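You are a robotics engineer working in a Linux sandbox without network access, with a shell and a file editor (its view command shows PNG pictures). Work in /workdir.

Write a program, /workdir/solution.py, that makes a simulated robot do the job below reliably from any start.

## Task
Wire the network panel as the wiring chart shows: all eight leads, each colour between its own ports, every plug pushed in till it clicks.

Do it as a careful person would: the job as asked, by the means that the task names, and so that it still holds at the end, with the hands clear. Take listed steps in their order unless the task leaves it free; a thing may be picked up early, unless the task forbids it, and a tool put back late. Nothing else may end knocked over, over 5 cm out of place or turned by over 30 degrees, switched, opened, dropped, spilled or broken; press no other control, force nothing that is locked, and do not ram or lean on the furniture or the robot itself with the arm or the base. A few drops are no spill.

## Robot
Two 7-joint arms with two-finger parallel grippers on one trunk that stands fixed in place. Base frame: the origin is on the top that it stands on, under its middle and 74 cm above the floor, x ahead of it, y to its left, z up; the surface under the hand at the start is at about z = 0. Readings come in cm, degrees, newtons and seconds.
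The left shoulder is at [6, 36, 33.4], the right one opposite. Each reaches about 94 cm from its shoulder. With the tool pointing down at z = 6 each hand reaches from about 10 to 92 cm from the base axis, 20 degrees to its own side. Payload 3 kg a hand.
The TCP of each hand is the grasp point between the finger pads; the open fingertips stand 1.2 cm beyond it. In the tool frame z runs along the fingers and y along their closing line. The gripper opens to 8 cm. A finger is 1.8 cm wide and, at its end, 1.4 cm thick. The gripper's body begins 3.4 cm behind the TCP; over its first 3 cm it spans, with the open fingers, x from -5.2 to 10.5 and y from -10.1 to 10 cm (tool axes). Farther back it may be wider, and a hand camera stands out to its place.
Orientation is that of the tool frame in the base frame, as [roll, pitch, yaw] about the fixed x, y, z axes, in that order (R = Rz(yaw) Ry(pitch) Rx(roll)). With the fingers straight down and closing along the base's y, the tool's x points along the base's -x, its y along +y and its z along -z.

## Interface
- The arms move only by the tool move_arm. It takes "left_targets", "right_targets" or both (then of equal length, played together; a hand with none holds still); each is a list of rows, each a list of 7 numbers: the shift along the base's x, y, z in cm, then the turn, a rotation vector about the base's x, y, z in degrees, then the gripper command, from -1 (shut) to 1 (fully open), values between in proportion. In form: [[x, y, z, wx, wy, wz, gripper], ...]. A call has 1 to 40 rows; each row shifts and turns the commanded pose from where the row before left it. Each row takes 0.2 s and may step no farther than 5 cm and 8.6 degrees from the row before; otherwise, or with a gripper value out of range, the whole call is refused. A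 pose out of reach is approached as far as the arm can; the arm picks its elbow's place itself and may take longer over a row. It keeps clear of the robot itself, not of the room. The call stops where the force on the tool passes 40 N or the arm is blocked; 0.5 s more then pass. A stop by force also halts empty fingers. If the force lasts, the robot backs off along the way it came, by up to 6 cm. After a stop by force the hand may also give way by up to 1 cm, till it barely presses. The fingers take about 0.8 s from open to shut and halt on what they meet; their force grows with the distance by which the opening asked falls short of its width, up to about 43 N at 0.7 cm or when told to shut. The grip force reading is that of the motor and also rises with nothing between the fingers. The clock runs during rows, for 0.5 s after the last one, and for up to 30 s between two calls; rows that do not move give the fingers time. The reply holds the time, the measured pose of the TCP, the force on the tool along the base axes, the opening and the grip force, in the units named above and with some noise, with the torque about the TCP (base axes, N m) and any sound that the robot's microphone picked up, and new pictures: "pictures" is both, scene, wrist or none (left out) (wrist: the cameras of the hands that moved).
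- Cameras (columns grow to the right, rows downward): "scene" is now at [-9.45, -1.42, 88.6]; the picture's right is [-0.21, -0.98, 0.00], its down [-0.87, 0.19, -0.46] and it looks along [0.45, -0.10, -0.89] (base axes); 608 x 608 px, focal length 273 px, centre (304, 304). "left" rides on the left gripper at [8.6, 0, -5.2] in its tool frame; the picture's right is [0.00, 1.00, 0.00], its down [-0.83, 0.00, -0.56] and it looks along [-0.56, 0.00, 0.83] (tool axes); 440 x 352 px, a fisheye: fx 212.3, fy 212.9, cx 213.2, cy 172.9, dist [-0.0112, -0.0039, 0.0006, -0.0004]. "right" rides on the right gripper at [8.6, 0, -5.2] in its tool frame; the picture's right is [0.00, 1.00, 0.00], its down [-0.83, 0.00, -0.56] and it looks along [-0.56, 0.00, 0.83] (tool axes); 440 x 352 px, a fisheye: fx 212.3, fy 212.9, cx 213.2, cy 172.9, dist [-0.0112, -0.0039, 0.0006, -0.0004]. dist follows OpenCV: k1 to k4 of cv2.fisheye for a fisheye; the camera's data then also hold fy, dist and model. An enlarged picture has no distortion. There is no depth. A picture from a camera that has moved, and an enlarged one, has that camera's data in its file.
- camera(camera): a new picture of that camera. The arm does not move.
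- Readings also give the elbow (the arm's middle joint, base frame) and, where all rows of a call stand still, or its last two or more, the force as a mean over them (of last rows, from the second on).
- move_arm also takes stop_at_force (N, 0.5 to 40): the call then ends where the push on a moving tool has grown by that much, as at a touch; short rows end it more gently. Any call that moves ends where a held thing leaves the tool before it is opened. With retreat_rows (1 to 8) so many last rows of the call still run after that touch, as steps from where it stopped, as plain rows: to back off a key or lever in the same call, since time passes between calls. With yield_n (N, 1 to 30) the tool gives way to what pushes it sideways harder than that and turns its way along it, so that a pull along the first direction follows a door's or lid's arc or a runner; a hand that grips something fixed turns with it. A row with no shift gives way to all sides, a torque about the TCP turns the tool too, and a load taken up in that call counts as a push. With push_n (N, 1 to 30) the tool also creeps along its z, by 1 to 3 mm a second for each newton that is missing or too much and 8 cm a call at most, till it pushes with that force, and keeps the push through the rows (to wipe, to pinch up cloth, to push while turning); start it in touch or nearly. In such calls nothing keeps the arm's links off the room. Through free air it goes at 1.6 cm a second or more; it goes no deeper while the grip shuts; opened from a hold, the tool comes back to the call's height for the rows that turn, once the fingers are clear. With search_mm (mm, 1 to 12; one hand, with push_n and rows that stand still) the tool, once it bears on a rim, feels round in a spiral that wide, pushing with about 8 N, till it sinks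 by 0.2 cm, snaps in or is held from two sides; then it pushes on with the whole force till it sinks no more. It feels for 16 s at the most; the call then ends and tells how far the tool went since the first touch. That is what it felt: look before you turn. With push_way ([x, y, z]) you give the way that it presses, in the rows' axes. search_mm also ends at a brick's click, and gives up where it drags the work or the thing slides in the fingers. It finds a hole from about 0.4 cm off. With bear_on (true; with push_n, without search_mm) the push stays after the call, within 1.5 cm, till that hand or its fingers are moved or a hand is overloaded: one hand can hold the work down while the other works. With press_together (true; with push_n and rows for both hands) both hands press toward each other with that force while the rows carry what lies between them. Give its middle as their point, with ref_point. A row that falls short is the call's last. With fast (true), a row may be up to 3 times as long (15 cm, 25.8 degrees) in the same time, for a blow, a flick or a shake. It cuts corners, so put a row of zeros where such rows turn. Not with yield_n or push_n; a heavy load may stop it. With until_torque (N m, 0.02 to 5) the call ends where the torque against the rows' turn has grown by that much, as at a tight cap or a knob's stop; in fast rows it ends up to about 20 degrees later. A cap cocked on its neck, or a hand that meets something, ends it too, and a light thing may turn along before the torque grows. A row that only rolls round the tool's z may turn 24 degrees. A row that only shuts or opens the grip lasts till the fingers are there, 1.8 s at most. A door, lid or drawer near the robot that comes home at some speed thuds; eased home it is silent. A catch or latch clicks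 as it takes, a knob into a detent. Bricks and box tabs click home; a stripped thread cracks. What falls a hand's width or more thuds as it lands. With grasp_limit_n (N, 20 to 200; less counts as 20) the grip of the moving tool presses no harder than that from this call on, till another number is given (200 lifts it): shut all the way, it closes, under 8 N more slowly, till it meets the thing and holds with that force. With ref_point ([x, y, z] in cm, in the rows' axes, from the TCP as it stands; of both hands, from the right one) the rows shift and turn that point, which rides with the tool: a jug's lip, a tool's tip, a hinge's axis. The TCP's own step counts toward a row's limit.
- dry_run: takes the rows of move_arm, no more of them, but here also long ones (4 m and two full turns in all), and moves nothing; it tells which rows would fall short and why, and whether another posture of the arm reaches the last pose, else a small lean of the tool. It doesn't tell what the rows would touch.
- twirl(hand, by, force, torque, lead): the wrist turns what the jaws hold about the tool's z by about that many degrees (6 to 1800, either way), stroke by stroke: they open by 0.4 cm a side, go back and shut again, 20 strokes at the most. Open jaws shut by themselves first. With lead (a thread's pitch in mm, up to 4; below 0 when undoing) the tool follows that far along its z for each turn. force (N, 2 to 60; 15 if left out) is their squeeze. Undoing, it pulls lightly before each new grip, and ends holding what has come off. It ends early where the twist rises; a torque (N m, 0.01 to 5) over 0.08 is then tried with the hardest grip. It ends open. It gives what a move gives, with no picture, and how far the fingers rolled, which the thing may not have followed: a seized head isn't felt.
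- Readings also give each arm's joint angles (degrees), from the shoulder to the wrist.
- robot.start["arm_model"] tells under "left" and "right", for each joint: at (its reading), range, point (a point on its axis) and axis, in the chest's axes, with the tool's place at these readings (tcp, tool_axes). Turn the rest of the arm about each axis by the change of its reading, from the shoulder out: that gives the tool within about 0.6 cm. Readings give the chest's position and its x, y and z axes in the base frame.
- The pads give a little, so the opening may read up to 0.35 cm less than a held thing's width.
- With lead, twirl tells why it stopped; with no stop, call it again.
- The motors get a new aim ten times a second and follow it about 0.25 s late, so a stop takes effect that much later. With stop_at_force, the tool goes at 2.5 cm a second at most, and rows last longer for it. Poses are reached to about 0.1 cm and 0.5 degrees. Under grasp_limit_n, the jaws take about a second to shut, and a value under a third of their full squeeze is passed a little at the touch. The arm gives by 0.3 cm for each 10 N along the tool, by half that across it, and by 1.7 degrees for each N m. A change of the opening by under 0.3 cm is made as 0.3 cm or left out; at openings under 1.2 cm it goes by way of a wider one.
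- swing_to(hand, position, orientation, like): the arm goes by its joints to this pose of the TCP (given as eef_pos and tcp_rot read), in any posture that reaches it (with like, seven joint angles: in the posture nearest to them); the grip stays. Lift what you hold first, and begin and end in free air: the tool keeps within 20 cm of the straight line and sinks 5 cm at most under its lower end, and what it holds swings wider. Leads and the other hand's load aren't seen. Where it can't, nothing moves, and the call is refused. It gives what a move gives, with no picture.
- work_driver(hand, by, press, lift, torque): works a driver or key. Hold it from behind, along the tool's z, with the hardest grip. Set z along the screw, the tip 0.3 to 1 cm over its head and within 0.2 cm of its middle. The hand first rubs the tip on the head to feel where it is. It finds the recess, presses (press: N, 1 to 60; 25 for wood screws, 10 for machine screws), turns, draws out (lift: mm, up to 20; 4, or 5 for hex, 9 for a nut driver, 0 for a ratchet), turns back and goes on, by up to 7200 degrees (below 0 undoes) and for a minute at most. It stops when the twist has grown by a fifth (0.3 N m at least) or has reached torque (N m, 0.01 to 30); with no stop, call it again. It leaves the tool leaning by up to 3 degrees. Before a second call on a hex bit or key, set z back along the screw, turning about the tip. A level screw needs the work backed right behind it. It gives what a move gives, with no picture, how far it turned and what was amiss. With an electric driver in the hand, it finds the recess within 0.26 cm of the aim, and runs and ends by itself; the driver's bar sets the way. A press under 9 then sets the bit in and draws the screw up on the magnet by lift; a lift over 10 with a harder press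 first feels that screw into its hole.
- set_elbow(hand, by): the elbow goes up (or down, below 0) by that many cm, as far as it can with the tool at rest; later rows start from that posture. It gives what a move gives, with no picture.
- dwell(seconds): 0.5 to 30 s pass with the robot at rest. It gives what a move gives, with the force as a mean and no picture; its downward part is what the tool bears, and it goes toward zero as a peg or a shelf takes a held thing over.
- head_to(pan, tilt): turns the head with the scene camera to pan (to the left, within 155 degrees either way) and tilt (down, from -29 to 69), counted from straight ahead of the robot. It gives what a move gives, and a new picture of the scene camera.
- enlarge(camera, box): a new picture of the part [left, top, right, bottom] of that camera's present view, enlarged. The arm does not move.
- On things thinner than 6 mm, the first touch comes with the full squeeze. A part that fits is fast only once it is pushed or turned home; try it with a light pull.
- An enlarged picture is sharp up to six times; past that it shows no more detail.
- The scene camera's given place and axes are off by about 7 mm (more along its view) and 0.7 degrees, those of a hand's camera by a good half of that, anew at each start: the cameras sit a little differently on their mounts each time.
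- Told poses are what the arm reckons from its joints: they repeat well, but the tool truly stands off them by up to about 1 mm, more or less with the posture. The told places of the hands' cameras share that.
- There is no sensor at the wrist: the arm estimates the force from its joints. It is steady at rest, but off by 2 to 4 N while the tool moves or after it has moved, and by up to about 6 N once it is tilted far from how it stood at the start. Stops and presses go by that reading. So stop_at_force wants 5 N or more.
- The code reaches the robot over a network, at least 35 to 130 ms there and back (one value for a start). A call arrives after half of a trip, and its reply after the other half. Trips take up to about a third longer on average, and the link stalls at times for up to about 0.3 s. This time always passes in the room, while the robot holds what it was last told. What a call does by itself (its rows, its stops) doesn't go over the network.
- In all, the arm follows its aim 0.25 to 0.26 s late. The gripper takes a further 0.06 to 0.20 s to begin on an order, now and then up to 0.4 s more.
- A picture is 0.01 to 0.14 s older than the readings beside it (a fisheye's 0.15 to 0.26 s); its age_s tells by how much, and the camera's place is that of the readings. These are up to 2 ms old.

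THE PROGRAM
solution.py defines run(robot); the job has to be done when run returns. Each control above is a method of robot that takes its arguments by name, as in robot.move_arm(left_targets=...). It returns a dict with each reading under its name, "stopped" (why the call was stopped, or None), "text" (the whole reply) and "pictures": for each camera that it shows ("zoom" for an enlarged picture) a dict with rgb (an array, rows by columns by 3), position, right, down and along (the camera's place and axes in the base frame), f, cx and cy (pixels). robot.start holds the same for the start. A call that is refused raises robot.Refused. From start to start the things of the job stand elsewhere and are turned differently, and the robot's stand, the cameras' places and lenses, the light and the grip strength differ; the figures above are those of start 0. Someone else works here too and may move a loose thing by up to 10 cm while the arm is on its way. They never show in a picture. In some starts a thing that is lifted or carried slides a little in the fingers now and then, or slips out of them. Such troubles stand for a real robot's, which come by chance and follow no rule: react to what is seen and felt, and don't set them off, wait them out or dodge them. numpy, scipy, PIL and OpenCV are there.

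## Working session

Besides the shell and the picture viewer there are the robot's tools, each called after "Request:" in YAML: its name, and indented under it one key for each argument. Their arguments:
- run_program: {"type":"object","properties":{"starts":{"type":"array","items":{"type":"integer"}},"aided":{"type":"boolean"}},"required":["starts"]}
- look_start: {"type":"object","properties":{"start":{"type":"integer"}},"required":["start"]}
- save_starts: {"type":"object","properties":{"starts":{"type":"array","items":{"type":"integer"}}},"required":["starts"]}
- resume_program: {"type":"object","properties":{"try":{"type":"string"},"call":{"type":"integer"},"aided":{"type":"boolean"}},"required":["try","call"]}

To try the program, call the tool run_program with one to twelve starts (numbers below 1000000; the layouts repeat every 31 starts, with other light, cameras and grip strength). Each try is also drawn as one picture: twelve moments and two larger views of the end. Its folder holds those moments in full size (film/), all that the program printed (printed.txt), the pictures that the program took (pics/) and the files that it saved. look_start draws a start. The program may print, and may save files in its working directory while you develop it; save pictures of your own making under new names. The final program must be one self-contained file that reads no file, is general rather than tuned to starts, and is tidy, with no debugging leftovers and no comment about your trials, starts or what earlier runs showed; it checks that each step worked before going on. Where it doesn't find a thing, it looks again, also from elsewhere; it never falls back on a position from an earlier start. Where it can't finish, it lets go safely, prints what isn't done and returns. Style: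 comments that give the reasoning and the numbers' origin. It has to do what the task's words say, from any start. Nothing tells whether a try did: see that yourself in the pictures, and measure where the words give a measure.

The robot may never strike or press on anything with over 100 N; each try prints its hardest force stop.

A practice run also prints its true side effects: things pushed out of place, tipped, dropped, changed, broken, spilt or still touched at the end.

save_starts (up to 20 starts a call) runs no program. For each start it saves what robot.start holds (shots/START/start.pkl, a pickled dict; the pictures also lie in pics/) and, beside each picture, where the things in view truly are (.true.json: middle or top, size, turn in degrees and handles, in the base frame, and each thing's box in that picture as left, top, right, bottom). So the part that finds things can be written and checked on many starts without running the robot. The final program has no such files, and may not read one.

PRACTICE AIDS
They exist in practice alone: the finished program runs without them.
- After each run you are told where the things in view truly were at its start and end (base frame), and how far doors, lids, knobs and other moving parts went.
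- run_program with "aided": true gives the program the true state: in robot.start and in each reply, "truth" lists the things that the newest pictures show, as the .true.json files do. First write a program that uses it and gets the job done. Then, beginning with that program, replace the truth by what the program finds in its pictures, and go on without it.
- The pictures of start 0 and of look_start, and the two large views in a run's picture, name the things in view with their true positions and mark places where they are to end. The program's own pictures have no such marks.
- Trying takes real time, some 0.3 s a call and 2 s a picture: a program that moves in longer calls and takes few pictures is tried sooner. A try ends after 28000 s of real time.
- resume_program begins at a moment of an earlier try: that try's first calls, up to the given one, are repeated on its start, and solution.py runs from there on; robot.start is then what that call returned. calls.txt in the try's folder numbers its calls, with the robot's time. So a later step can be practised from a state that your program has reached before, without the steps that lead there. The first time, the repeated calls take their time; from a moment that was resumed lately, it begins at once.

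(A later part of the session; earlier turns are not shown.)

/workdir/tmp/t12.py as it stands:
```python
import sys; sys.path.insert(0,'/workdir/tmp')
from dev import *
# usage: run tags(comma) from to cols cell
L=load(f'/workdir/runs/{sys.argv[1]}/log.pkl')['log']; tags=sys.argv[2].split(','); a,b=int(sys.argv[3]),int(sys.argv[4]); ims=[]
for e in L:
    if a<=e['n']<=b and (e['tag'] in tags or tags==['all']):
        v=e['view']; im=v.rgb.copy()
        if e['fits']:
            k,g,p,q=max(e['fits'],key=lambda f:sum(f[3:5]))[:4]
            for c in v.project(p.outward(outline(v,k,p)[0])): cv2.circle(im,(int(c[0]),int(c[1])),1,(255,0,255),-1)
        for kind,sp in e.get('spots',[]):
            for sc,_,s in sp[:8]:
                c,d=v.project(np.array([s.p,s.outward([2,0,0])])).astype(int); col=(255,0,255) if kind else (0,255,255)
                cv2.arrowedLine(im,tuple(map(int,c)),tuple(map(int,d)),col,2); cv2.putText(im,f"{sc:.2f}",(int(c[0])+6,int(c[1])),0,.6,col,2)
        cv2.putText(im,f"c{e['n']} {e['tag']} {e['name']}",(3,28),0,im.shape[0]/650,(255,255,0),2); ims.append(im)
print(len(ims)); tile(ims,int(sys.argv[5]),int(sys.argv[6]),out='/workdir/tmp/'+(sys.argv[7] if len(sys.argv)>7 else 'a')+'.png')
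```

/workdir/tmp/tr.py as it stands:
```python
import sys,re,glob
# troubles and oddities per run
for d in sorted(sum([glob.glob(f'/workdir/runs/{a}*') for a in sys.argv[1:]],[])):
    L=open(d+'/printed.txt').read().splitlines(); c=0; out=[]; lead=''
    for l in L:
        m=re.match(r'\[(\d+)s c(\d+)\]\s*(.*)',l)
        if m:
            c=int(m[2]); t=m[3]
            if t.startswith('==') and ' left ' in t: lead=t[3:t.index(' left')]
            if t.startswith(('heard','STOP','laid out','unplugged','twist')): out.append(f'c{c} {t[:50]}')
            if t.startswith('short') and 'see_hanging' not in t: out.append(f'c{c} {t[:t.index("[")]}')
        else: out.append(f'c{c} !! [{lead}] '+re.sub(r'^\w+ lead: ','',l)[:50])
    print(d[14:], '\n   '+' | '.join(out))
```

```bash
cd /workdir; cp -r src tmp/src_v5; nproc; python tmp/tr.py 025 026; python tmp/lg.py 026_start98 0 2000
```

```text
2
025_start106 
   c23 short calibrate right  | c82 !! [THERMOSTAT USB] the plug sits badly in the fingers | c91 heard: pop | c91 unplugged | c165 twist 0 > -45 cost 4.2 | c222 !! [MODEM LAN] the plug could only be gripped askew | c293 laid out | c307 laid out | c328 twist 0 > 15 cost 1.7 | c376 short park left  | c377 short park left  | c653 !! [SUPPLY D] all eight leads are plugged in
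025_start107 
   c82 !! [THERMOSTAT USB] the plug sits badly in the fingers | c112 short park left  | c113 short park left  | c182 short park left  | c183 short park left  | c299 short park left  | c300 short park left  | c419 !! [LOCK HUB POWER] the plug sits badly in the fingers | c565 !! [SUPPLY D] the fingers closed to 0.98 cm | c588 !! [SUPPLY D] the fingers closed to 0.0 cm | c609 !! [SUPPLY D] the plug sits badly in the fingers | c650 !! [SUPPLY D] the plug sits badly in the fingers | c663 laid out | c664 heard: thud | c725 !! [SUPPLY D] all eight leads are plugged in
025_start110 
   c78 short park left  | c79 short park left  | c481 !! [SUPPLY D] it does not lie where it seemed to | c503 laid out | c530 !! [SUPPLY D] the plug could only be gripped askew | c570 !! [SUPPLY D] the plug sits badly in the fingers | c591 !! [SUPPLY D] the plug sits badly in the fingers | c612 !! [SUPPLY D] the plug sits badly in the fingers | c624 laid out | c668 !! [SUPPLY D] the plug sits badly in the fingers | c710 !! [SUPPLY D] all eight leads are plugged in
025_start93 
   c265 short park left  | c266 short park left  | c390 short next_step left  | c390 !! [SUPPLY C] a hand fell short of its aim | c394 short next_step left  | c394 !! [SUPPLY C] a hand fell short of its aim | c398 short next_step left  | c398 !! [SUPPLY C] a hand fell short of its aim | c405 short plug_in left  | c405 !! [SUPPLY C] a hand fell short of its aim | c410 short park left  | c416 heard: pop | c416 unplugged | c433 !! [SUPPLY C] the plug sits badly in the fingers | c620 !! [SUPPLY D] all eight leads are plugged in
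026_start100 
   c402 heard: pop | c403 !! [SUPPLY C] the plug has come out of SUPPLY B | c409 heard: pop | c409 unplugged | c433 !! [SUPPLY B] no plug was seen hanging still | c459 !! [SUPPLY B] no plug was seen hanging still | c485 !! [SUPPLY B] no plug was seen hanging still | c512 !! [SUPPLY B] no plug was seen hanging still | c522 laid out | c523 heard: thud | c621 !! [MODEM POWER] no plug was seen hanging still | c650 !! [MODEM POWER] no plug was seen hanging still | c676 !! [MODEM POWER] no plug was seen hanging still | c702 !! [MODEM POWER] no plug was seen hanging still | c711 laid out | c722 STOP stopped in row 11 (right hand): the force on  | c722 short grip_lying right  | c722 !! [MODEM POWER] the fingers closed to 0.0 cm | c766 !! [MODEM POWER] no plug was seen hanging still | c792 !! [MODEM POWER] no plug was seen hanging still | c818 !! [MODEM POWER] no plug was seen hanging still | c844 !! [MODEM POWER] no plug was seen hanging still | c853 laid out | c854 heard: thud | c985 !! [SUPPLY D] all eight leads are plugged in
026_start101 
   c518 !! [SUPPLY D] all eight leads are plugged in
026_start102 
   c151 !! [MODEM LAN] there is no room to grip it | c203 short take_hanging left  | c203 short take_hanging right  | c203 !! [MODEM LAN] a hand fell short of its aim | c541 !! [SUPPLY D] all eight leads are plugged in
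026_start98 
   c248 twist 60 > -30 cost 4.5 | c261 !! [ROUTER LAN 1] the plug could only be gripped askew | c277 twist 60 > -30 cost 4.5 | c290 !! [ROUTER LAN 1] the plug could only be gripped askew | c306 twist 60 > -30 cost 4.5 | c319 !! [ROUTER LAN 1] the plug could only be gripped askew | c335 twist 60 > -30 cost 4.5 | c348 !! [ROUTER LAN 1] the plug could only be gripped askew | c361 laid out | c476 !! [SUPPLY B] no plug was seen hanging still | c503 !! [SUPPLY B] no plug was seen hanging still | c704 !! [SUPPLY D] no plug was seen hanging still | c730 !! [SUPPLY D] no plug was seen hanging still | c799 !! [SUPPLY D] all eight leads are plugged in
chart [24.3 3.6 -3.3] 6.5 -1.5 | 
42s == THERMOSTAT USB L usb 0 | == ROUTER USB R usb 0 | c35 gripped L usb lean -25 skew 0 [57.3 34.4 1.5] 1.51 [(0.98, 0.0)] | c46 hang R [-0.1 -0.7 17.] ax[-2. 2.] hd-97 [(0.75, 0.75, 0.85, 0.03)] | plan c0.1 hd-97 roll-8 gap12  | gR(0.63,-2.14) 0.76 | c64 hang L [-0.4 0.7 6.3] ax[-5. -16.] hd-101 [(0.66, 0.75, 0.79, 0.06)] | plan c0.3 hd75 roll12 gap12  | gL(0.05,-2.06) 0.83 | gL(0.29,-2.09) 0.82 | port [-0.03 0.03] | p20 d0.97 t-0 SNAP[0. 0.03] | gR(0.67,-2.09) 0.8 | port [-0.05 -0.02] | p20 d0.94 t-0 SNAP[0.02 -0.03] | panel [-0.03 0.03] -0.0 chart [24.2 3.7] | 
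140s == ROUTER LAN 2 L lan 0 | == LOCK HUB LAN R lan 0 | c97 gripped R lan lean 0 skew 0 [44.1 -28.2 1.6] 1.41 [(0.96, 0.0)] | c107 hang L [-1.1 -0.8 5.9] ax[-9. -7.] hd-68 [(0.86, 0.66, 0.84, 0.03)] | plan c0.1 hd111 roll8 gap12  | gL(0.19,-1.81) 0.84 | c125 hang R [-2. -0.2 16.] ax[-3. 12.] hd-112 [(0.86, 0.7, 0.81, 0.06)] | plan c0.4 hd-108 roll-16 gap10  | gR(-0.05,-1.87) 0.84 | gR(0.03,-1.85) 0.86 | port [0.06 -0.05] | p20 d1.27 t-1 SNAP[-0.04 -0.01] | gL(0.33,-1.84) 0.86 | port [-0.08 -0.05] | p20 d1.34 t-1 SNAP[0. -0.01] | panel [-0.03 -0.02] -0.0 chart [24.2 3.6] | 
236s == MODEM LAN L lan 0 | == ROUTER WAN R lan 0 | c157 gripped L lan lean 0 skew 0 [48.2 28.1 1.5] 1.41 [(0.95, 0.0)] | c167 hang R [-0.2 -0.3 16.4] ax[-2. -1.] hd-93 [(0.81, 0.55, 0.82, 0.02)] | plan c0.6 hd-93 roll-20 gap12  | gR(-0.01,-2.08) 0.86 | c185 hang L [-0.2 -0.2 6.5] ax[-0. -11.] hd-101 [(0.88, 0.62, 0.87, 0.02)] | plan c0.4 hd83 roll-16 gap10  | gL(0.13,-2.1) 0.84 | gR(-0.01,-2.03) 0.85 | port [-0.03 -0.] | p20 d1.26 t-1 SNAP[0.12 -0.05] | gL(0.31,-2.1) 0.87 | port [0.01 0.01] | p20 d1.32 t-0 SNAP[-0.04 -0.02] | panel [-0.02 -0.01] -0.0 chart [24.2 3.6] | 
334s == ROUTER LAN 1 L lan 0 | == DOORBELL LAN R lan across -90 | c218 gripped R lan lean 0 skew 0 [54.8 -23.2 1.6] 1.4 [(0.92, 0.0)] | c229 hang L [0.5 0.3 6.4] ax[0. -2.] hd-88 [(0.82, 0.61, 0.84, 0.04)] | plan c0.6 hd91 roll20 gap13  | gL(0.29,-2.18) 0.81 | c244 the arm would meet the other arm; short by 1.7 cm and 7.0 de | short see_hanging R [51.4 23.4 32.6] | c247 hang R [-0.2 0.2 16.4] ax[-2. 10.] hd-82 [(0.85, 0.66, 0.86, 0.07)] | twist 60 > -30 cost 4.5 | c256 hang R [-0.2 0.1 16.2] ax[3. 8.] hd-115 [(0.86, 0.68, 0.86, 0.07)] | plan c4.6 hd-114 roll0 gap12 UNFIT lan -42 | c261 !! the plug could only be gripped askew | c276 hang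 R [-0.4 -0.4 16.4] ax[-2. 7.] hd-81 [(0.83, 0.67, 0.82, 0.03)] | twist 60 > -30 cost 4.5 | c285 hang R [-0.3 -0.5 16.4] ax[-2. 7.] hd-82 [(0.84, 0.63, 0.83, 0.03)] | plan c4.5 hd-82 roll-0 gap12 UNFIT lan -42 | c290 !! the plug could only be gripped askew | c305 hang R [-0.4 -0.6 16.4] ax[-2. 7.] hd-83 [(0.83, 0.66, 0.8, 0.02)] | twist 60 > -30 cost 4.5 | c314 hang R [-0.4 -0.6 16.3] ax[-2. 6.] hd-82 [(0.82, 0.63, 0.82, 0.08)] | plan c4.5 hd-82 roll-0 gap12 UNFIT lan -42 | c319 !! the plug could only be gripped askew | c334 hang R [-0.3 -0.4 16.3] ax[-1. 7.] hd-82 [(0.84, 0.67, 0.83, 0.04)] | twist 60 > -30 cost 4.5 | c343 hang R [-0.3 -0.5 16.3] ax[-2. 7.] hd-81 [(0.83, 0.62, 0.83, 0.01)] | plan c4.5 hd-81 roll-0 gap12 UNFIT lan -42 | c348 !! the plug could only be gripped askew | laid out | c370 gripped L lan lean 0 skew 0 [57.1 45.6 1.5] 1.43 [(1.0, 0.0)] | c381 hang R [-2.8 1.6 22.2] ax[-29. 9.] hd-20 [(0.84, 0.7, 0.8, 0.05)] | plan c1.1 hd-110 roll8 gap3  | gR(0.03,-2.16) 0.83 | c399 hang L [-3.8 1. 7.3] ax[-17. -34.] hd-105 [(0.78, 0.64, 0.86, 0.05)] | plan c0.8 hd77 roll-12 gap12 rise2  | gL(0.03,-1.91) 0.86 | gL(0.15,-1.94) 0.85 | port [-0.09 0.03] | p20 d1.31 t-0 SNAP[0.01 0.02] | gR(0.09,-2.14) 0.84 | port [0.03 0.06] | p20 d1.28 t-0 SNAP[-0. -0.01] | panel [-0.02 0.02] -0.0 chart [24.2 3.7] | 
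682s == SUPPLY B L power 0 | == ROUTER POWER R power 0 | c433 gripped L power lean 0 skew 0 [47.6 40.2 1.6] 1.03 [(0.77, 0.0), (0.4, 0.0)] | no reach <genexpr> {'L': [40.0, 41.0, 42.0]}  | c444 hang R [-0.2 -0.5 16.4] ax[-2. 3.] hd3 [(0.57, 0.68, 0.79, 0.07)] | plan c0.4 hd-126 roll-16 gap12  | gR(0.49,-1.91) 0.77 | c476 hang L none [(0.39, 0.15, 0.42, 0.03), (0.37, 0.18, 0.35, 0.04), (0.48, 0.17, 0.69, 0.07)] | c476 !! no plug was seen hanging still | c503 hang L none [(0.42, 0.21, 0.4, 0.02), (0.43, 0.22, 0.43, 0.04), (0.39, 0.19, 0.76, 0.08)] | c503 !! no plug was seen hanging still | c523 hang L [-1. -0.2 6.5] ax[-9. -7.] hd7 [(0.4, 0.21, 0.4, 0.05), (0.42, 0.69, 0.8, 0.05)] | plan c0.2 hd88 roll12 gap10  | gL(0.41,-1.92) 0.82 | gR(0.37,-1.83) 0.79 | port [-0.13 -0.04] | p20 d0.95 t-0 SNAP[0.06 -0.] | gL(0.53,-1.9) 0.77 | port [-0.1 -0.05] | p20 d0.95 t-0 SNAP[-0.12 -0.02] | panel [-0.04 -0.03] -0.0 chart [24.2 3.6] | 
861s == SUPPLY C L power 0 | == LOCK HUB POWER R power 0 | c556 gripped L power lean 25 skew 0 [35.9 46.5 1.6] 1.08 [(0.72, 0.0)] | no reach <genexpr> {'L': [29.0, 43.0, 42.0]}  | c567 hang R [-0.9 -0.4 16.8] ax[2. -6.] hd20 [(0.62, 0.77, 0.79, 0.03)] | plan c0.4 hd-125 roll16 gap9  | gR(0.21,-1.93) 0.79 | c585 hang L [-0.1 -0. 6.4] ax[-1. 4.] hd7 [(0.45, 0.71, 0.83, 0.05)] | plan c1.3 hd92 roll20 gap8  | gL(0.39,-2.17) 0.8 | gR(0.37,-1.89) 0.72 | port [0.06 -0.01] | p20 d0.91 t-0 SNAP[-0.17 -0.02] | gL(0.29,-2.11) 0.77 | port [-0.1 0.] | p20 d0.95 t-1 SNAP[0.13 -0.02] | panel [0.03 -0.02] -0.0 chart [24.3 3.6] | 
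958s == MODEM POWER L power 0 | == SUPPLY A R power 0 | c618 gripped R power lean 0 skew 0 [55.8 -31.8 1.6] 1.03 [(0.81, 0.0)] | c628 hang L [0. -0.1 6.2] ax[-1. -2.] hd-9 [(0.42, 0.72, 0.81, 0.02)] | plan c0.6 hd126 roll16 gap11  | gL(0.37,-2.02) 0.79 | c643 the arm would meet the other arm; short by 0.6 cm and 4.0 de | short see_hanging R [51.4 23.4 32.6] | c646 hang R [-0.7 0.2 16.5] ax[-8. 7.] hd14 [(0.54, 0.76, 0.74, 0.07)] | plan c0.2 hd-88 roll-12 gap10  | gR(0.27,-1.81) 0.81 | gL(0.63,-2.02) 0.8 | port [-0.1 -0.01] | p20 d0.97 t-0 SNAP[-0.14 0.01] | gR(0.07,-1.77) 0.79 | port [-0.07 0.03] | p20 d0.96 t-0 SNAP[0.07 -0.04] | panel [0.01 -0.04] -0.0 chart [24.3 3.6] | 
1057s == SUPPLY D L power 0 | == DOORBELL POWER R power -55 | c679 gripped R power lean 0 skew 0 [40.5 -43.1 1.6] 1.03 [(0.84, 0.0)] | no reach <genexpr> {'R': [33.0, -41.0, 42.0]}  | c704 hang L none [(0.37, 0.09, 0.4, 0.07), (0.51, 0.09, 0.73, 0.04), (0.51, 0.11, 0.58, 0.02)] | c704 !! no plug was seen hanging still | c730 hang L none [(0.39, 0.08, 0.79, 0.05), (0.56, 0.11, 0.57, 0.02), (0.6, 0.23, 0.47, 0.03)] | c730 !! no plug was seen hanging still | c756 hang L [0.4 -0.1 6.1] ax[0. -2.] hd12 [(0.44, 0.31, 0.55, 0.01), (0.44, 0.27, 0.54, 0.06), (0.44, 0.76, 0.83, 0.03)] | plan c0.5 hd125 roll16 gap12  | gL(0.31,-1.95) 0.81 | c774 hang R [-0.8 0. 16.5] ax[-9. 7.] hd2 [(0.54, 0.75, 0.79, 0.05)] | plan c0.2 hd-107 roll-12 gap9  | gR(0.51,-1.89) 0.79 | gR(0.31,-1.81) 0.81 | port [-0.07 0.07] | p20 d0.49 t0 | p28 d0.95 t0 SNAP[-0.05 -0.05] | gL(0.47,-1.93) 0.8 | port [-0.15 0.02] | p20 d0.94 t-0 SNAP[-0. -0.01] | panel [0.03 -0.02] 0.0 chart [24.3 3.6] | c799 !! all eight leads are plugged in | wall 2752 {'move_arm': 2078, 'enlarge': 330, 'dry_run': 40, 'dwell': 178, 'swing_to': 41}
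```

```bash
cd /workdir; python tmp/t12.py 026_start98 see_hanging 240 290 6 330; sed -n '/c229\]/,/c291\]/p' runs/026_start98/printed.txt | cut -c1-220; sed -n 238,290p runs/026_start98/calls.txt | cut -c1-200
```

```text
12
[363s c229]  hang left [0.5 0.3 6.4] ax[ 0. -2.] hd-88 [(0.82, 0.61, 0.84, 0.04)] [0.52, 0.49, 0.48, 0.6, 0.61, 0.42]
[363s c230]  plan c0.6 hd91 roll20 gap13  
[370s c234]   shut 1.44
[372s c236]   grip left [ 0.29  0.01 -2.18] 0.81
[388s c244]   text: right hand out of reach, approached as far as the arm can: row 6 (row 6: the arm would meet the other arm; short by 1.7 cm and 7.0 degrees)
[388s c244] short see_hanging right [51.4 23.4 32.6] [-9.8 -3.4  3. ] [ -0.  -0. -43.] [-13 -35  16 144   5  76 -32] [113  21 -64 106  40  52 -55]
[390s c247]  hang right [-0.2  0.2 16.4] ax[-2. 10.] hd-82 [(0.85, 0.66, 0.86, 0.07)] [0.38, 0.23, 0.66, 0.66, 0.41, 0.41]
[390s c248]  twist 60 > -30 cost 4.5
[405s c256]  hang right [-0.2  0.1 16.2] ax[3. 8.] hd-115 [(0.86, 0.68, 0.86, 0.07)] [0.44, 0.43, 0.19, 0.68, 0.68, 0.32]
[405s c257]  plan c4.6 hd-114 roll0 gap12  UNFIT lan -42
[412s c261]   shut 1.44
blue lead: the plug could only be gripped askew
[417s c265]  holds {'left': ('lan', True), 'right': ('lan', False)}
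[436s c276]  hang right [-0.4 -0.4 16.4] ax[-2.  7.] hd-81 [(0.83, 0.67, 0.82, 0.03)] [0.34, 0.45, 0.67, 0.67, 0.65, 0.35]
[436s c277]  twist 60 > -30 cost 4.5
[451s c285]  hang right [-0.3 -0.5 16.4] ax[-2.  7.] hd-82 [(0.84, 0.63, 0.83, 0.03)] [0.32, 0.45, 0.63, 0.62, 0.6, 0.35]
[451s c286]  plan c4.5 hd-82 roll-0 gap12  UNFIT lan -42
[457s c290]   shut 1.44
blue lead: the plug could only be gripped askew
[461s c294]  holds {'left': ('lan', True), 'right': ('lan', False)}
[479s c305]  hang right [-0.4 -0.6 16.4] ax[-2.  7.] hd-83 [(0.83, 0.66, 0.8, 0.02)] [0.42, 0.44, 0.65, 0.66, 0.66, 0.35]
[479s c306]  twist 60 > -30 cost 4.5
[494s c314]  hang right [-0.4 -0.6 16.3] ax[-2.  6.] hd-82 [(0.82, 0.63, 0.82, 0.08)] [0.33, 0.45, 0.63, 0.62, 0.62, 0.38]
[494s c315]  plan c4.5 hd-82 roll-0 gap12  UNFIT lan -42
[499s c319]   shut 1.44
blue lead: the plug could only be gripped askew
[504s c323]  holds {'left': ('lan', True), 'right': ('lan', False)}
[522s c334]  hang right [-0.3 -0.4 16.3] ax[-1.  7.] hd-82 [(0.84, 0.67, 0.83, 0.04)] [0.41, 0.47, 0.67, 0.66, 0.61, 0.34]
[522s c335]  twist 60 > -30 cost 4.5
[537s c343]  hang right [-0.3 -0.5 16.3] ax[-2.  7.] hd-81 [(0.83, 0.62, 0.83, 0.01)] [0.37, 0.44, 0.62, 0.61, 0.59, 0.31]
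[537s c344]  plan c4.5 hd-81 roll-0 gap12  UNFIT lan -42
[542s c348]   shut 1.44
blue lead: the plug could only be gripped askew
[547s c352]  holds {'left': ('lan', True), 'right': ('lan', False)}
[568s c361]  laid out
[582s c370]  gripped left lan lean 0 skew 0 [57.1 45.6  1.5] moved [-2.  -1.3] 1.43 [(1.0, 0.0)]
[592s c373] swing left [ 127   27 -140  126   17   76 -165] [   3   -6  -17  112   10   77 -107]
[608s c381]  hang right [-2.8  1.6 22.2] ax[-29.   9.] hd-20 [(0.84, 0.7, 0.8, 0.05)] [0.7, 0.7, 0.38, 0.45, 0.6, 0.6]
[608s c382]  plan c1.1 hd-110 roll8 gap3  
[615s c386]   shut 1.24
[618s c388]   grip right [ 0.03 -0.07 -2.16] 0.83
[636s c399]  hang left [-3.8  1.   7.3] ax[-17. -34.] hd-105 [(0.78, 0.64, 0.86, 0.05)] [0.38, 0.37, 0.44, 0.64, 0.63, 0.21]
[636s c400]  plan c0.8 hd77 roll-12 gap12 rise2 
[646s c405]   shut 1.45
[650s c407]   grip left [ 0.03  0.04 -1.91] 0.86
[650s c408] joints stage left [ 54 -56 -66] [41 25 18]
[656s c409] joints port left [ 157  -53 -112] [ 23 -12   4]
[656s c410]   grip left [ 0.15  0.03 -1.94] 0.85
[656s c411]   port [-0.09  0.03]
[660s c413]    press 20  off [0.01 0.02] depth 1.31 [ 0.1 -0.4  0.2] SNAP
[670s c416] swing left [ 52 -49 -64 138 -44  74 -77] [ -12  -20   -9  141   -4   58 -109]
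[672s c417] joints port right [-12 -20  -9] [23 11  1]
[672s c418]   grip right [ 0.09 -0.07 -2.14] 0.84
[672s c419]   port [0.03 0.06]
[676s c421]    press 20  off [-0.   -0.01] depth 1.28 [ 0.1 -0.4 -0.1] SNAP
[682s c425]  panel [-0.02  0.02] -0.0 chart [24.2  3.7]
[682s c425] == SUPPLY B left power 0
[682s c425] == ROUTER POWER right power 0
[692s c433]  gripped left power lean 0 skew 0 [47.6 40.2  1.6] moved [ 0.4 -0.1] 1.03 [(0.77, 0.0), (0.4, 0.0)]
[692s c434] no reach <genexpr> {'left': [40.0, 41.0, 42.0]} 
[710s c444]  hang right [-0.2 -0.5 16.4] ax[-2.  3.] hd3 [(0.57, 0.68, 0.79, 0.07)] [0.68]
[710s c445]  plan c0.4 hd-126 roll-16 gap12  
[718s c449]   shut 1.09
[720s c451]   grip right [ 0.49 -0.08 -1.91] 0.77
[755s c476]  hang left none [(0.39, 0.15, 0.42, 0.03), (0.37, 0.18, 0.35, 0.04), (0.48, 0.17, 0.69, 0.07)] [0.17]
black lead: no plug was seen hanging still
[762s c480] swing left [ 36 -34 -53 140 -29  65 -88] [ -11  -20  -10  141   -4   58 -109]
[762s c481]  holds {'right': ('power', True)}
[791s c503]  hang left none [(0.42, 0.21, 0.4, 0.02), (0.43, 0.22, 0.43, 0.04), (0.39, 0.19, 0.76, 0.08)] [0.19]
black lead: no plug was seen hanging still
[798s c507] swing left [ 35 -32 -52 140 -28  64 -90] [ -12  -20   -9  141   -4   58 -109]
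[798s c508]  holds {'right': ('power', True)}
[818s c523]  hang left [-1.  -0.2  6.5] ax[-9. -7.] hd7 [(0.4, 0.21, 0.4, 0.05), (0.42, 0.69, 0.8, 0.05)] [0.69]
[818s c524]  plan c0.2 hd88 roll12 gap10  
[824s c528]   shut 1.09
[826s c530]   grip left [ 0.41  0.02 -1.92] 0.82
[826s c531] joints stage right [ 48 -37 -56] [42 24 15]
[832s c532] joints port right [ 74 -21 -51] [37 22 10]
[832s c533]   grip right [ 0.37 -0.02 -1.83] 0.79
[832s c534]   port [-0.13 -0.04]
[836s c536]    press 20  off [ 0.06 -0.  ] depth 0.95 [-0.3 -0.1 -0.3] SNAP
[847s c539] joints port left [ 74  36 -45] [ -7 -20 -14]
[847s c540]   grip left [ 0.53  0.06 -1.9 ] 0.77
[847s c541]   port [-0.1  -0.05]
[850s c543]    press 20  off [-0.12 -0.02] depth 0.95 [-0.1 -0.2 -0. ] SNAP
[861s c546] swing left [ 38 -34 -55 140 -30  65 -88] [ -12  -20  -10  141   -4   58 -109]
[861s c548]  panel [-0.04 -0.03] -0.0 chart [24.2  3.6]
[861s c548] == SUPPLY C left power 0
[861s c548] == LOCK HUB POWER right power 0
[871s c556]  gripped left power lean 25 skew 0 [35.9 46.5  1.6] moved [-0.1 -0.3] 1.08 [(0.72, 0.0)]
[871s c557] no reach <genexpr> {'left': [29.0, 43.0, 42.0]} 
[890s c567]  hang right [-0.9 -0.4 16.8] ax[ 2. -6.] hd20 [(0.62, 0.77, 0.79, 0.03)] [0.77]
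[890s c568]  plan c0.4 hd-125 roll16 gap9  
[897s c572]   shut 1.11
[899s c574]   grip right [ 0.21 -0.08 -1.93] 0.79
[916s c585]  hang left [-0.1 -0.   6.4] ax[-1.  4.] hd7 [(0.45, 0.71, 0.83, 0.05)] [0.71]
[916s c586]  plan c1.3 hd92 roll20 gap8  
[922s c590]   shut 1.09
[925s c592]   grip left [ 0.39  0.05 -2.17] 0.8
[925s c593] joints stage right [ 58 -51 -69] [45 26 12]
[931s c594] joints port right [112 -14 -68] [32 13  2]
[931s c595]   grip right [ 0.37  0.   -1.89] 0.72
[931s c596]   port [ 0.06 -0.01]
[935s c598]    press 20  off [-0.17 -0.02] depth 0.91 [ 0.3 -0.2 -0.2] SNAP
[946s c601] joints port left [ 158  -55 -117] [ -5 -20 -16]
[946s c602]   grip left [ 0.29  0.07 -2.11] 0.77
[946s c603]   port [-0.1  0. ]
[950s c605]    press 20  off [ 0.13 -0.02] depth 0.95 [ 0.3 -0.7  0.2] SNAP
[958s c608] swing left [ 49 -46 -63 139 -42  72 -78] [ -12  -20  -10  141   -4   58 -109]
[958s c610]  panel [ 0.03 -0.02] -0.0 chart [24.3  3.6]
[958s c610] == MODEM POWER left power 0
[958s c610] == SUPPLY A right power 0
[969s c618]  gripped right power lean 0 skew 0 [ 55.8 -31.8   1.6] moved [-0.1 -0.1] 1.03 [(0.81, 0.0)]
[987s c628]  hang left [ 0.  -0.1  6.2] ax[-1. -2.] hd-9 [(0.42, 0.72, 0.81, 0.02)] [0.72]
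[987s c629]  plan c0.6 hd126 roll16 gap11  
[994s c633]   shut 1.09
[997s c635]   grip left [ 0.37  0.06 -2.02] 0.79
[1012s c643]   text: right hand out of reach, approached as far as the arm can: row 6 (row 6: the arm would meet the other arm; short by 0.6 cm and 4.0 degrees)
[1012s c643] short see_hanging right [51.4 23.4 32.6] [-6.4  0.  -0.1] [ -0.   0. -40.] [ -6 -30   8 143  -4  67 -87] [-104  -22  155   97   30   48  -53]
[1014s c646]  hang right [-0.7  0.2 16.5] ax[-8.  7.] hd14 [(0.54, 0.76, 0.74, 0.07)] [0.76]
[1014s c647]  plan c0.2 hd-88 roll-12 gap10  
[1020s c651]   shut 1.11
[1022s c653]   grip right [ 0.27 -0.04 -1.81] 0.81
[1022s c654] joints stage left [  0 -20 -10] [-78 -42 121]
[1027s c655] joints port left [18 19  5] [-74 -24 115]
[1027s c656]   grip left [ 0.63  0.05 -2.02] 0.8
[1027s c657]   port [-0.1  -0.01]
[1031s c659]    press 20  off [-0.14  0.01] depth 0.97 [ 0.5 -0.1  0.4] SNAP
[1042s c662] joints port right [-13 -20  -8] [-104  -48  138]
[1042s c663]   grip right [ 0.07 -0.   -1.77] 0.79
[1042s c664]   port [-0.07  0.03]
[1045s c666]    press 20  off [ 0.07 -0.04] depth 0.96 [ 0.3 -0.2 -0.2] SNAP
[1057s c669] swing right [-138   38  122  140  -35   66  -84] [ -12  -20   -9  141   -4   58 -109]
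[1057s c671]  panel [ 0.01 -0.04] -0.0 chart [24.3  3.6]
[1057s c671] == SUPPLY D left power 0
[1057s c671] == DOORBELL POWER right power -55
[1068s c679]  gripped right power lean 0 skew 0 [ 40.5 -43.1   1.6] moved [-0.1 -0.1] 1.03 [(0.84, 0.0)]
[1068s c680] no reach <genexpr> {'right': [33.0, -41.0, 42.0]} 
[1102s c704]  hang left none [(0.37, 0.09, 0.4, 0.07), (0.51, 0.09, 0.73, 0.04), (0.51, 0.11, 0.58, 0.02)] [0.11]
black lead: no plug was seen hanging still
[1106s c708]  holds {'right': ('power', False)}
[1133s c730]  hang left none [(0.39, 0.08, 0.79, 0.05), (0.56, 0.11, 0.57, 0.02), (0.6, 0.23, 0.47, 0.03)] [0.23]
black lead: no plug was seen hanging still
[1138s c734]  holds {'right': ('power', False)}
[1166s c756]  hang left [ 0.4 -0.1  6.1] ax[ 0. -2.] hd12 [(0.44, 0.31, 0.55, 0.01), (0.44, 0.27, 0.54, 0.06), (0.44, 0.76, 0.83, 0.03)] [0.76]
[1166s c757]  plan c0.5 hd125 roll16 gap12  
[1173s c761]   shut 1.09
[1175s c763]   grip left [ 0.31  0.02 -1.95] 0.81
[1192s c774]  hang right [-0.8  0.  16.5] ax[-9.  7.] hd2 [(0.54, 0.75, 0.79, 0.05)] [0.75]
[1192s c775]  plan c0.2 hd-107 roll-12 gap9  
[1198s c779]   shut 1.11
[1201s c781]   grip right [ 0.51 -0.08 -1.89] 0.79
[1201s c782] joints stage right [  7 -27 -18] [30 25 30]
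[1205s c783] joints port right [29  4 11] [ 2 20 22]
[1205s c784]   grip right [ 0.31 -0.04 -1.81] 0.81
[1205s c785]   port [-0.07  0.07]
[1209s c787]    press 20  off [-0.06 -0.07] depth 0.49 [ 0.3  0.1 -0. ] 
[1211s c788]    press 28  off [-0.05 -0.05] depth 0.95 [0.3 0.3 0.1] SNAP
[1222s c791] joints port left [25 33 14] [-28 -19   6]
[1222s c792]   grip left [ 0.47  0.05 -1.93] 0.8
[1222s c793]   port [-0.15  0.02]
[1226s c795]    press 20  off [-0.   -0.01] depth 0.94 [-0.1 -0.1  0.3] SNAP
[1233s c799]  panel [ 0.03 -0.02] 0.0 chart [24.3  3.6]
all eight leads are plugged in
[1233s c799] wall 2752 {'move_arm': 2078, 'enlarge': 330, 'dry_run': 40, 'dwell': 178, 'swing_to': 41}
238 381.5 s move_arm
239 384.0 s dwell
240 386.0 s move_arm
241 386.0 s enlarge
242 388.5 s move_arm
243 388.5 s enlarge
244 390.3 s move_arm
245 390.4 s enlarge
246 391.0 s dry_run
247 395.2 s move_arm
248 397.7 s dwell
249 400.3 s move_arm
250 400.4 s enlarge
251 403.8 s move_arm
252 403.9 s enlarge
253 405.4 s move_arm
254 405.5 s enlarge
255 406.0 s dry_run
256 408.2 s move_arm
257 410.1 s move_arm
258 410.2 s enlarge
259 412.1 s move_arm
260 415.5 s move_arm
261 415.5 s enlarge
262 416.9 s dwell
263 416.9 s enlarge
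264 418.9 s move_arm
265 421.1 s move_arm
266 422.6 s move_arm
267 426.1 s move_arm
268 428.7 s dwell
269 430.6 s move_arm
270 430.7 s enlarge
271 434.3 s move_arm
272 434.3 s enlarge
273 435.9 s move_arm
274 435.9 s enlarge
275 436.6 s dry_run
276 440.8 s move_arm
277 443.4 s dwell
278 445.9 s move_arm
279 446.0 s enlarge
280 448.9 s move_arm
281 449.0 s enlarge
282 450.6 s move_arm
283 450.6 s enlarge
284 451.2 s dry_run
285 452.5 s move_arm
286 454.5 s move_arm
287 454.5 s enlarge
288 456.7 s move_arm
289 459.6 s move_arm
290 459.7 s enlarge
```

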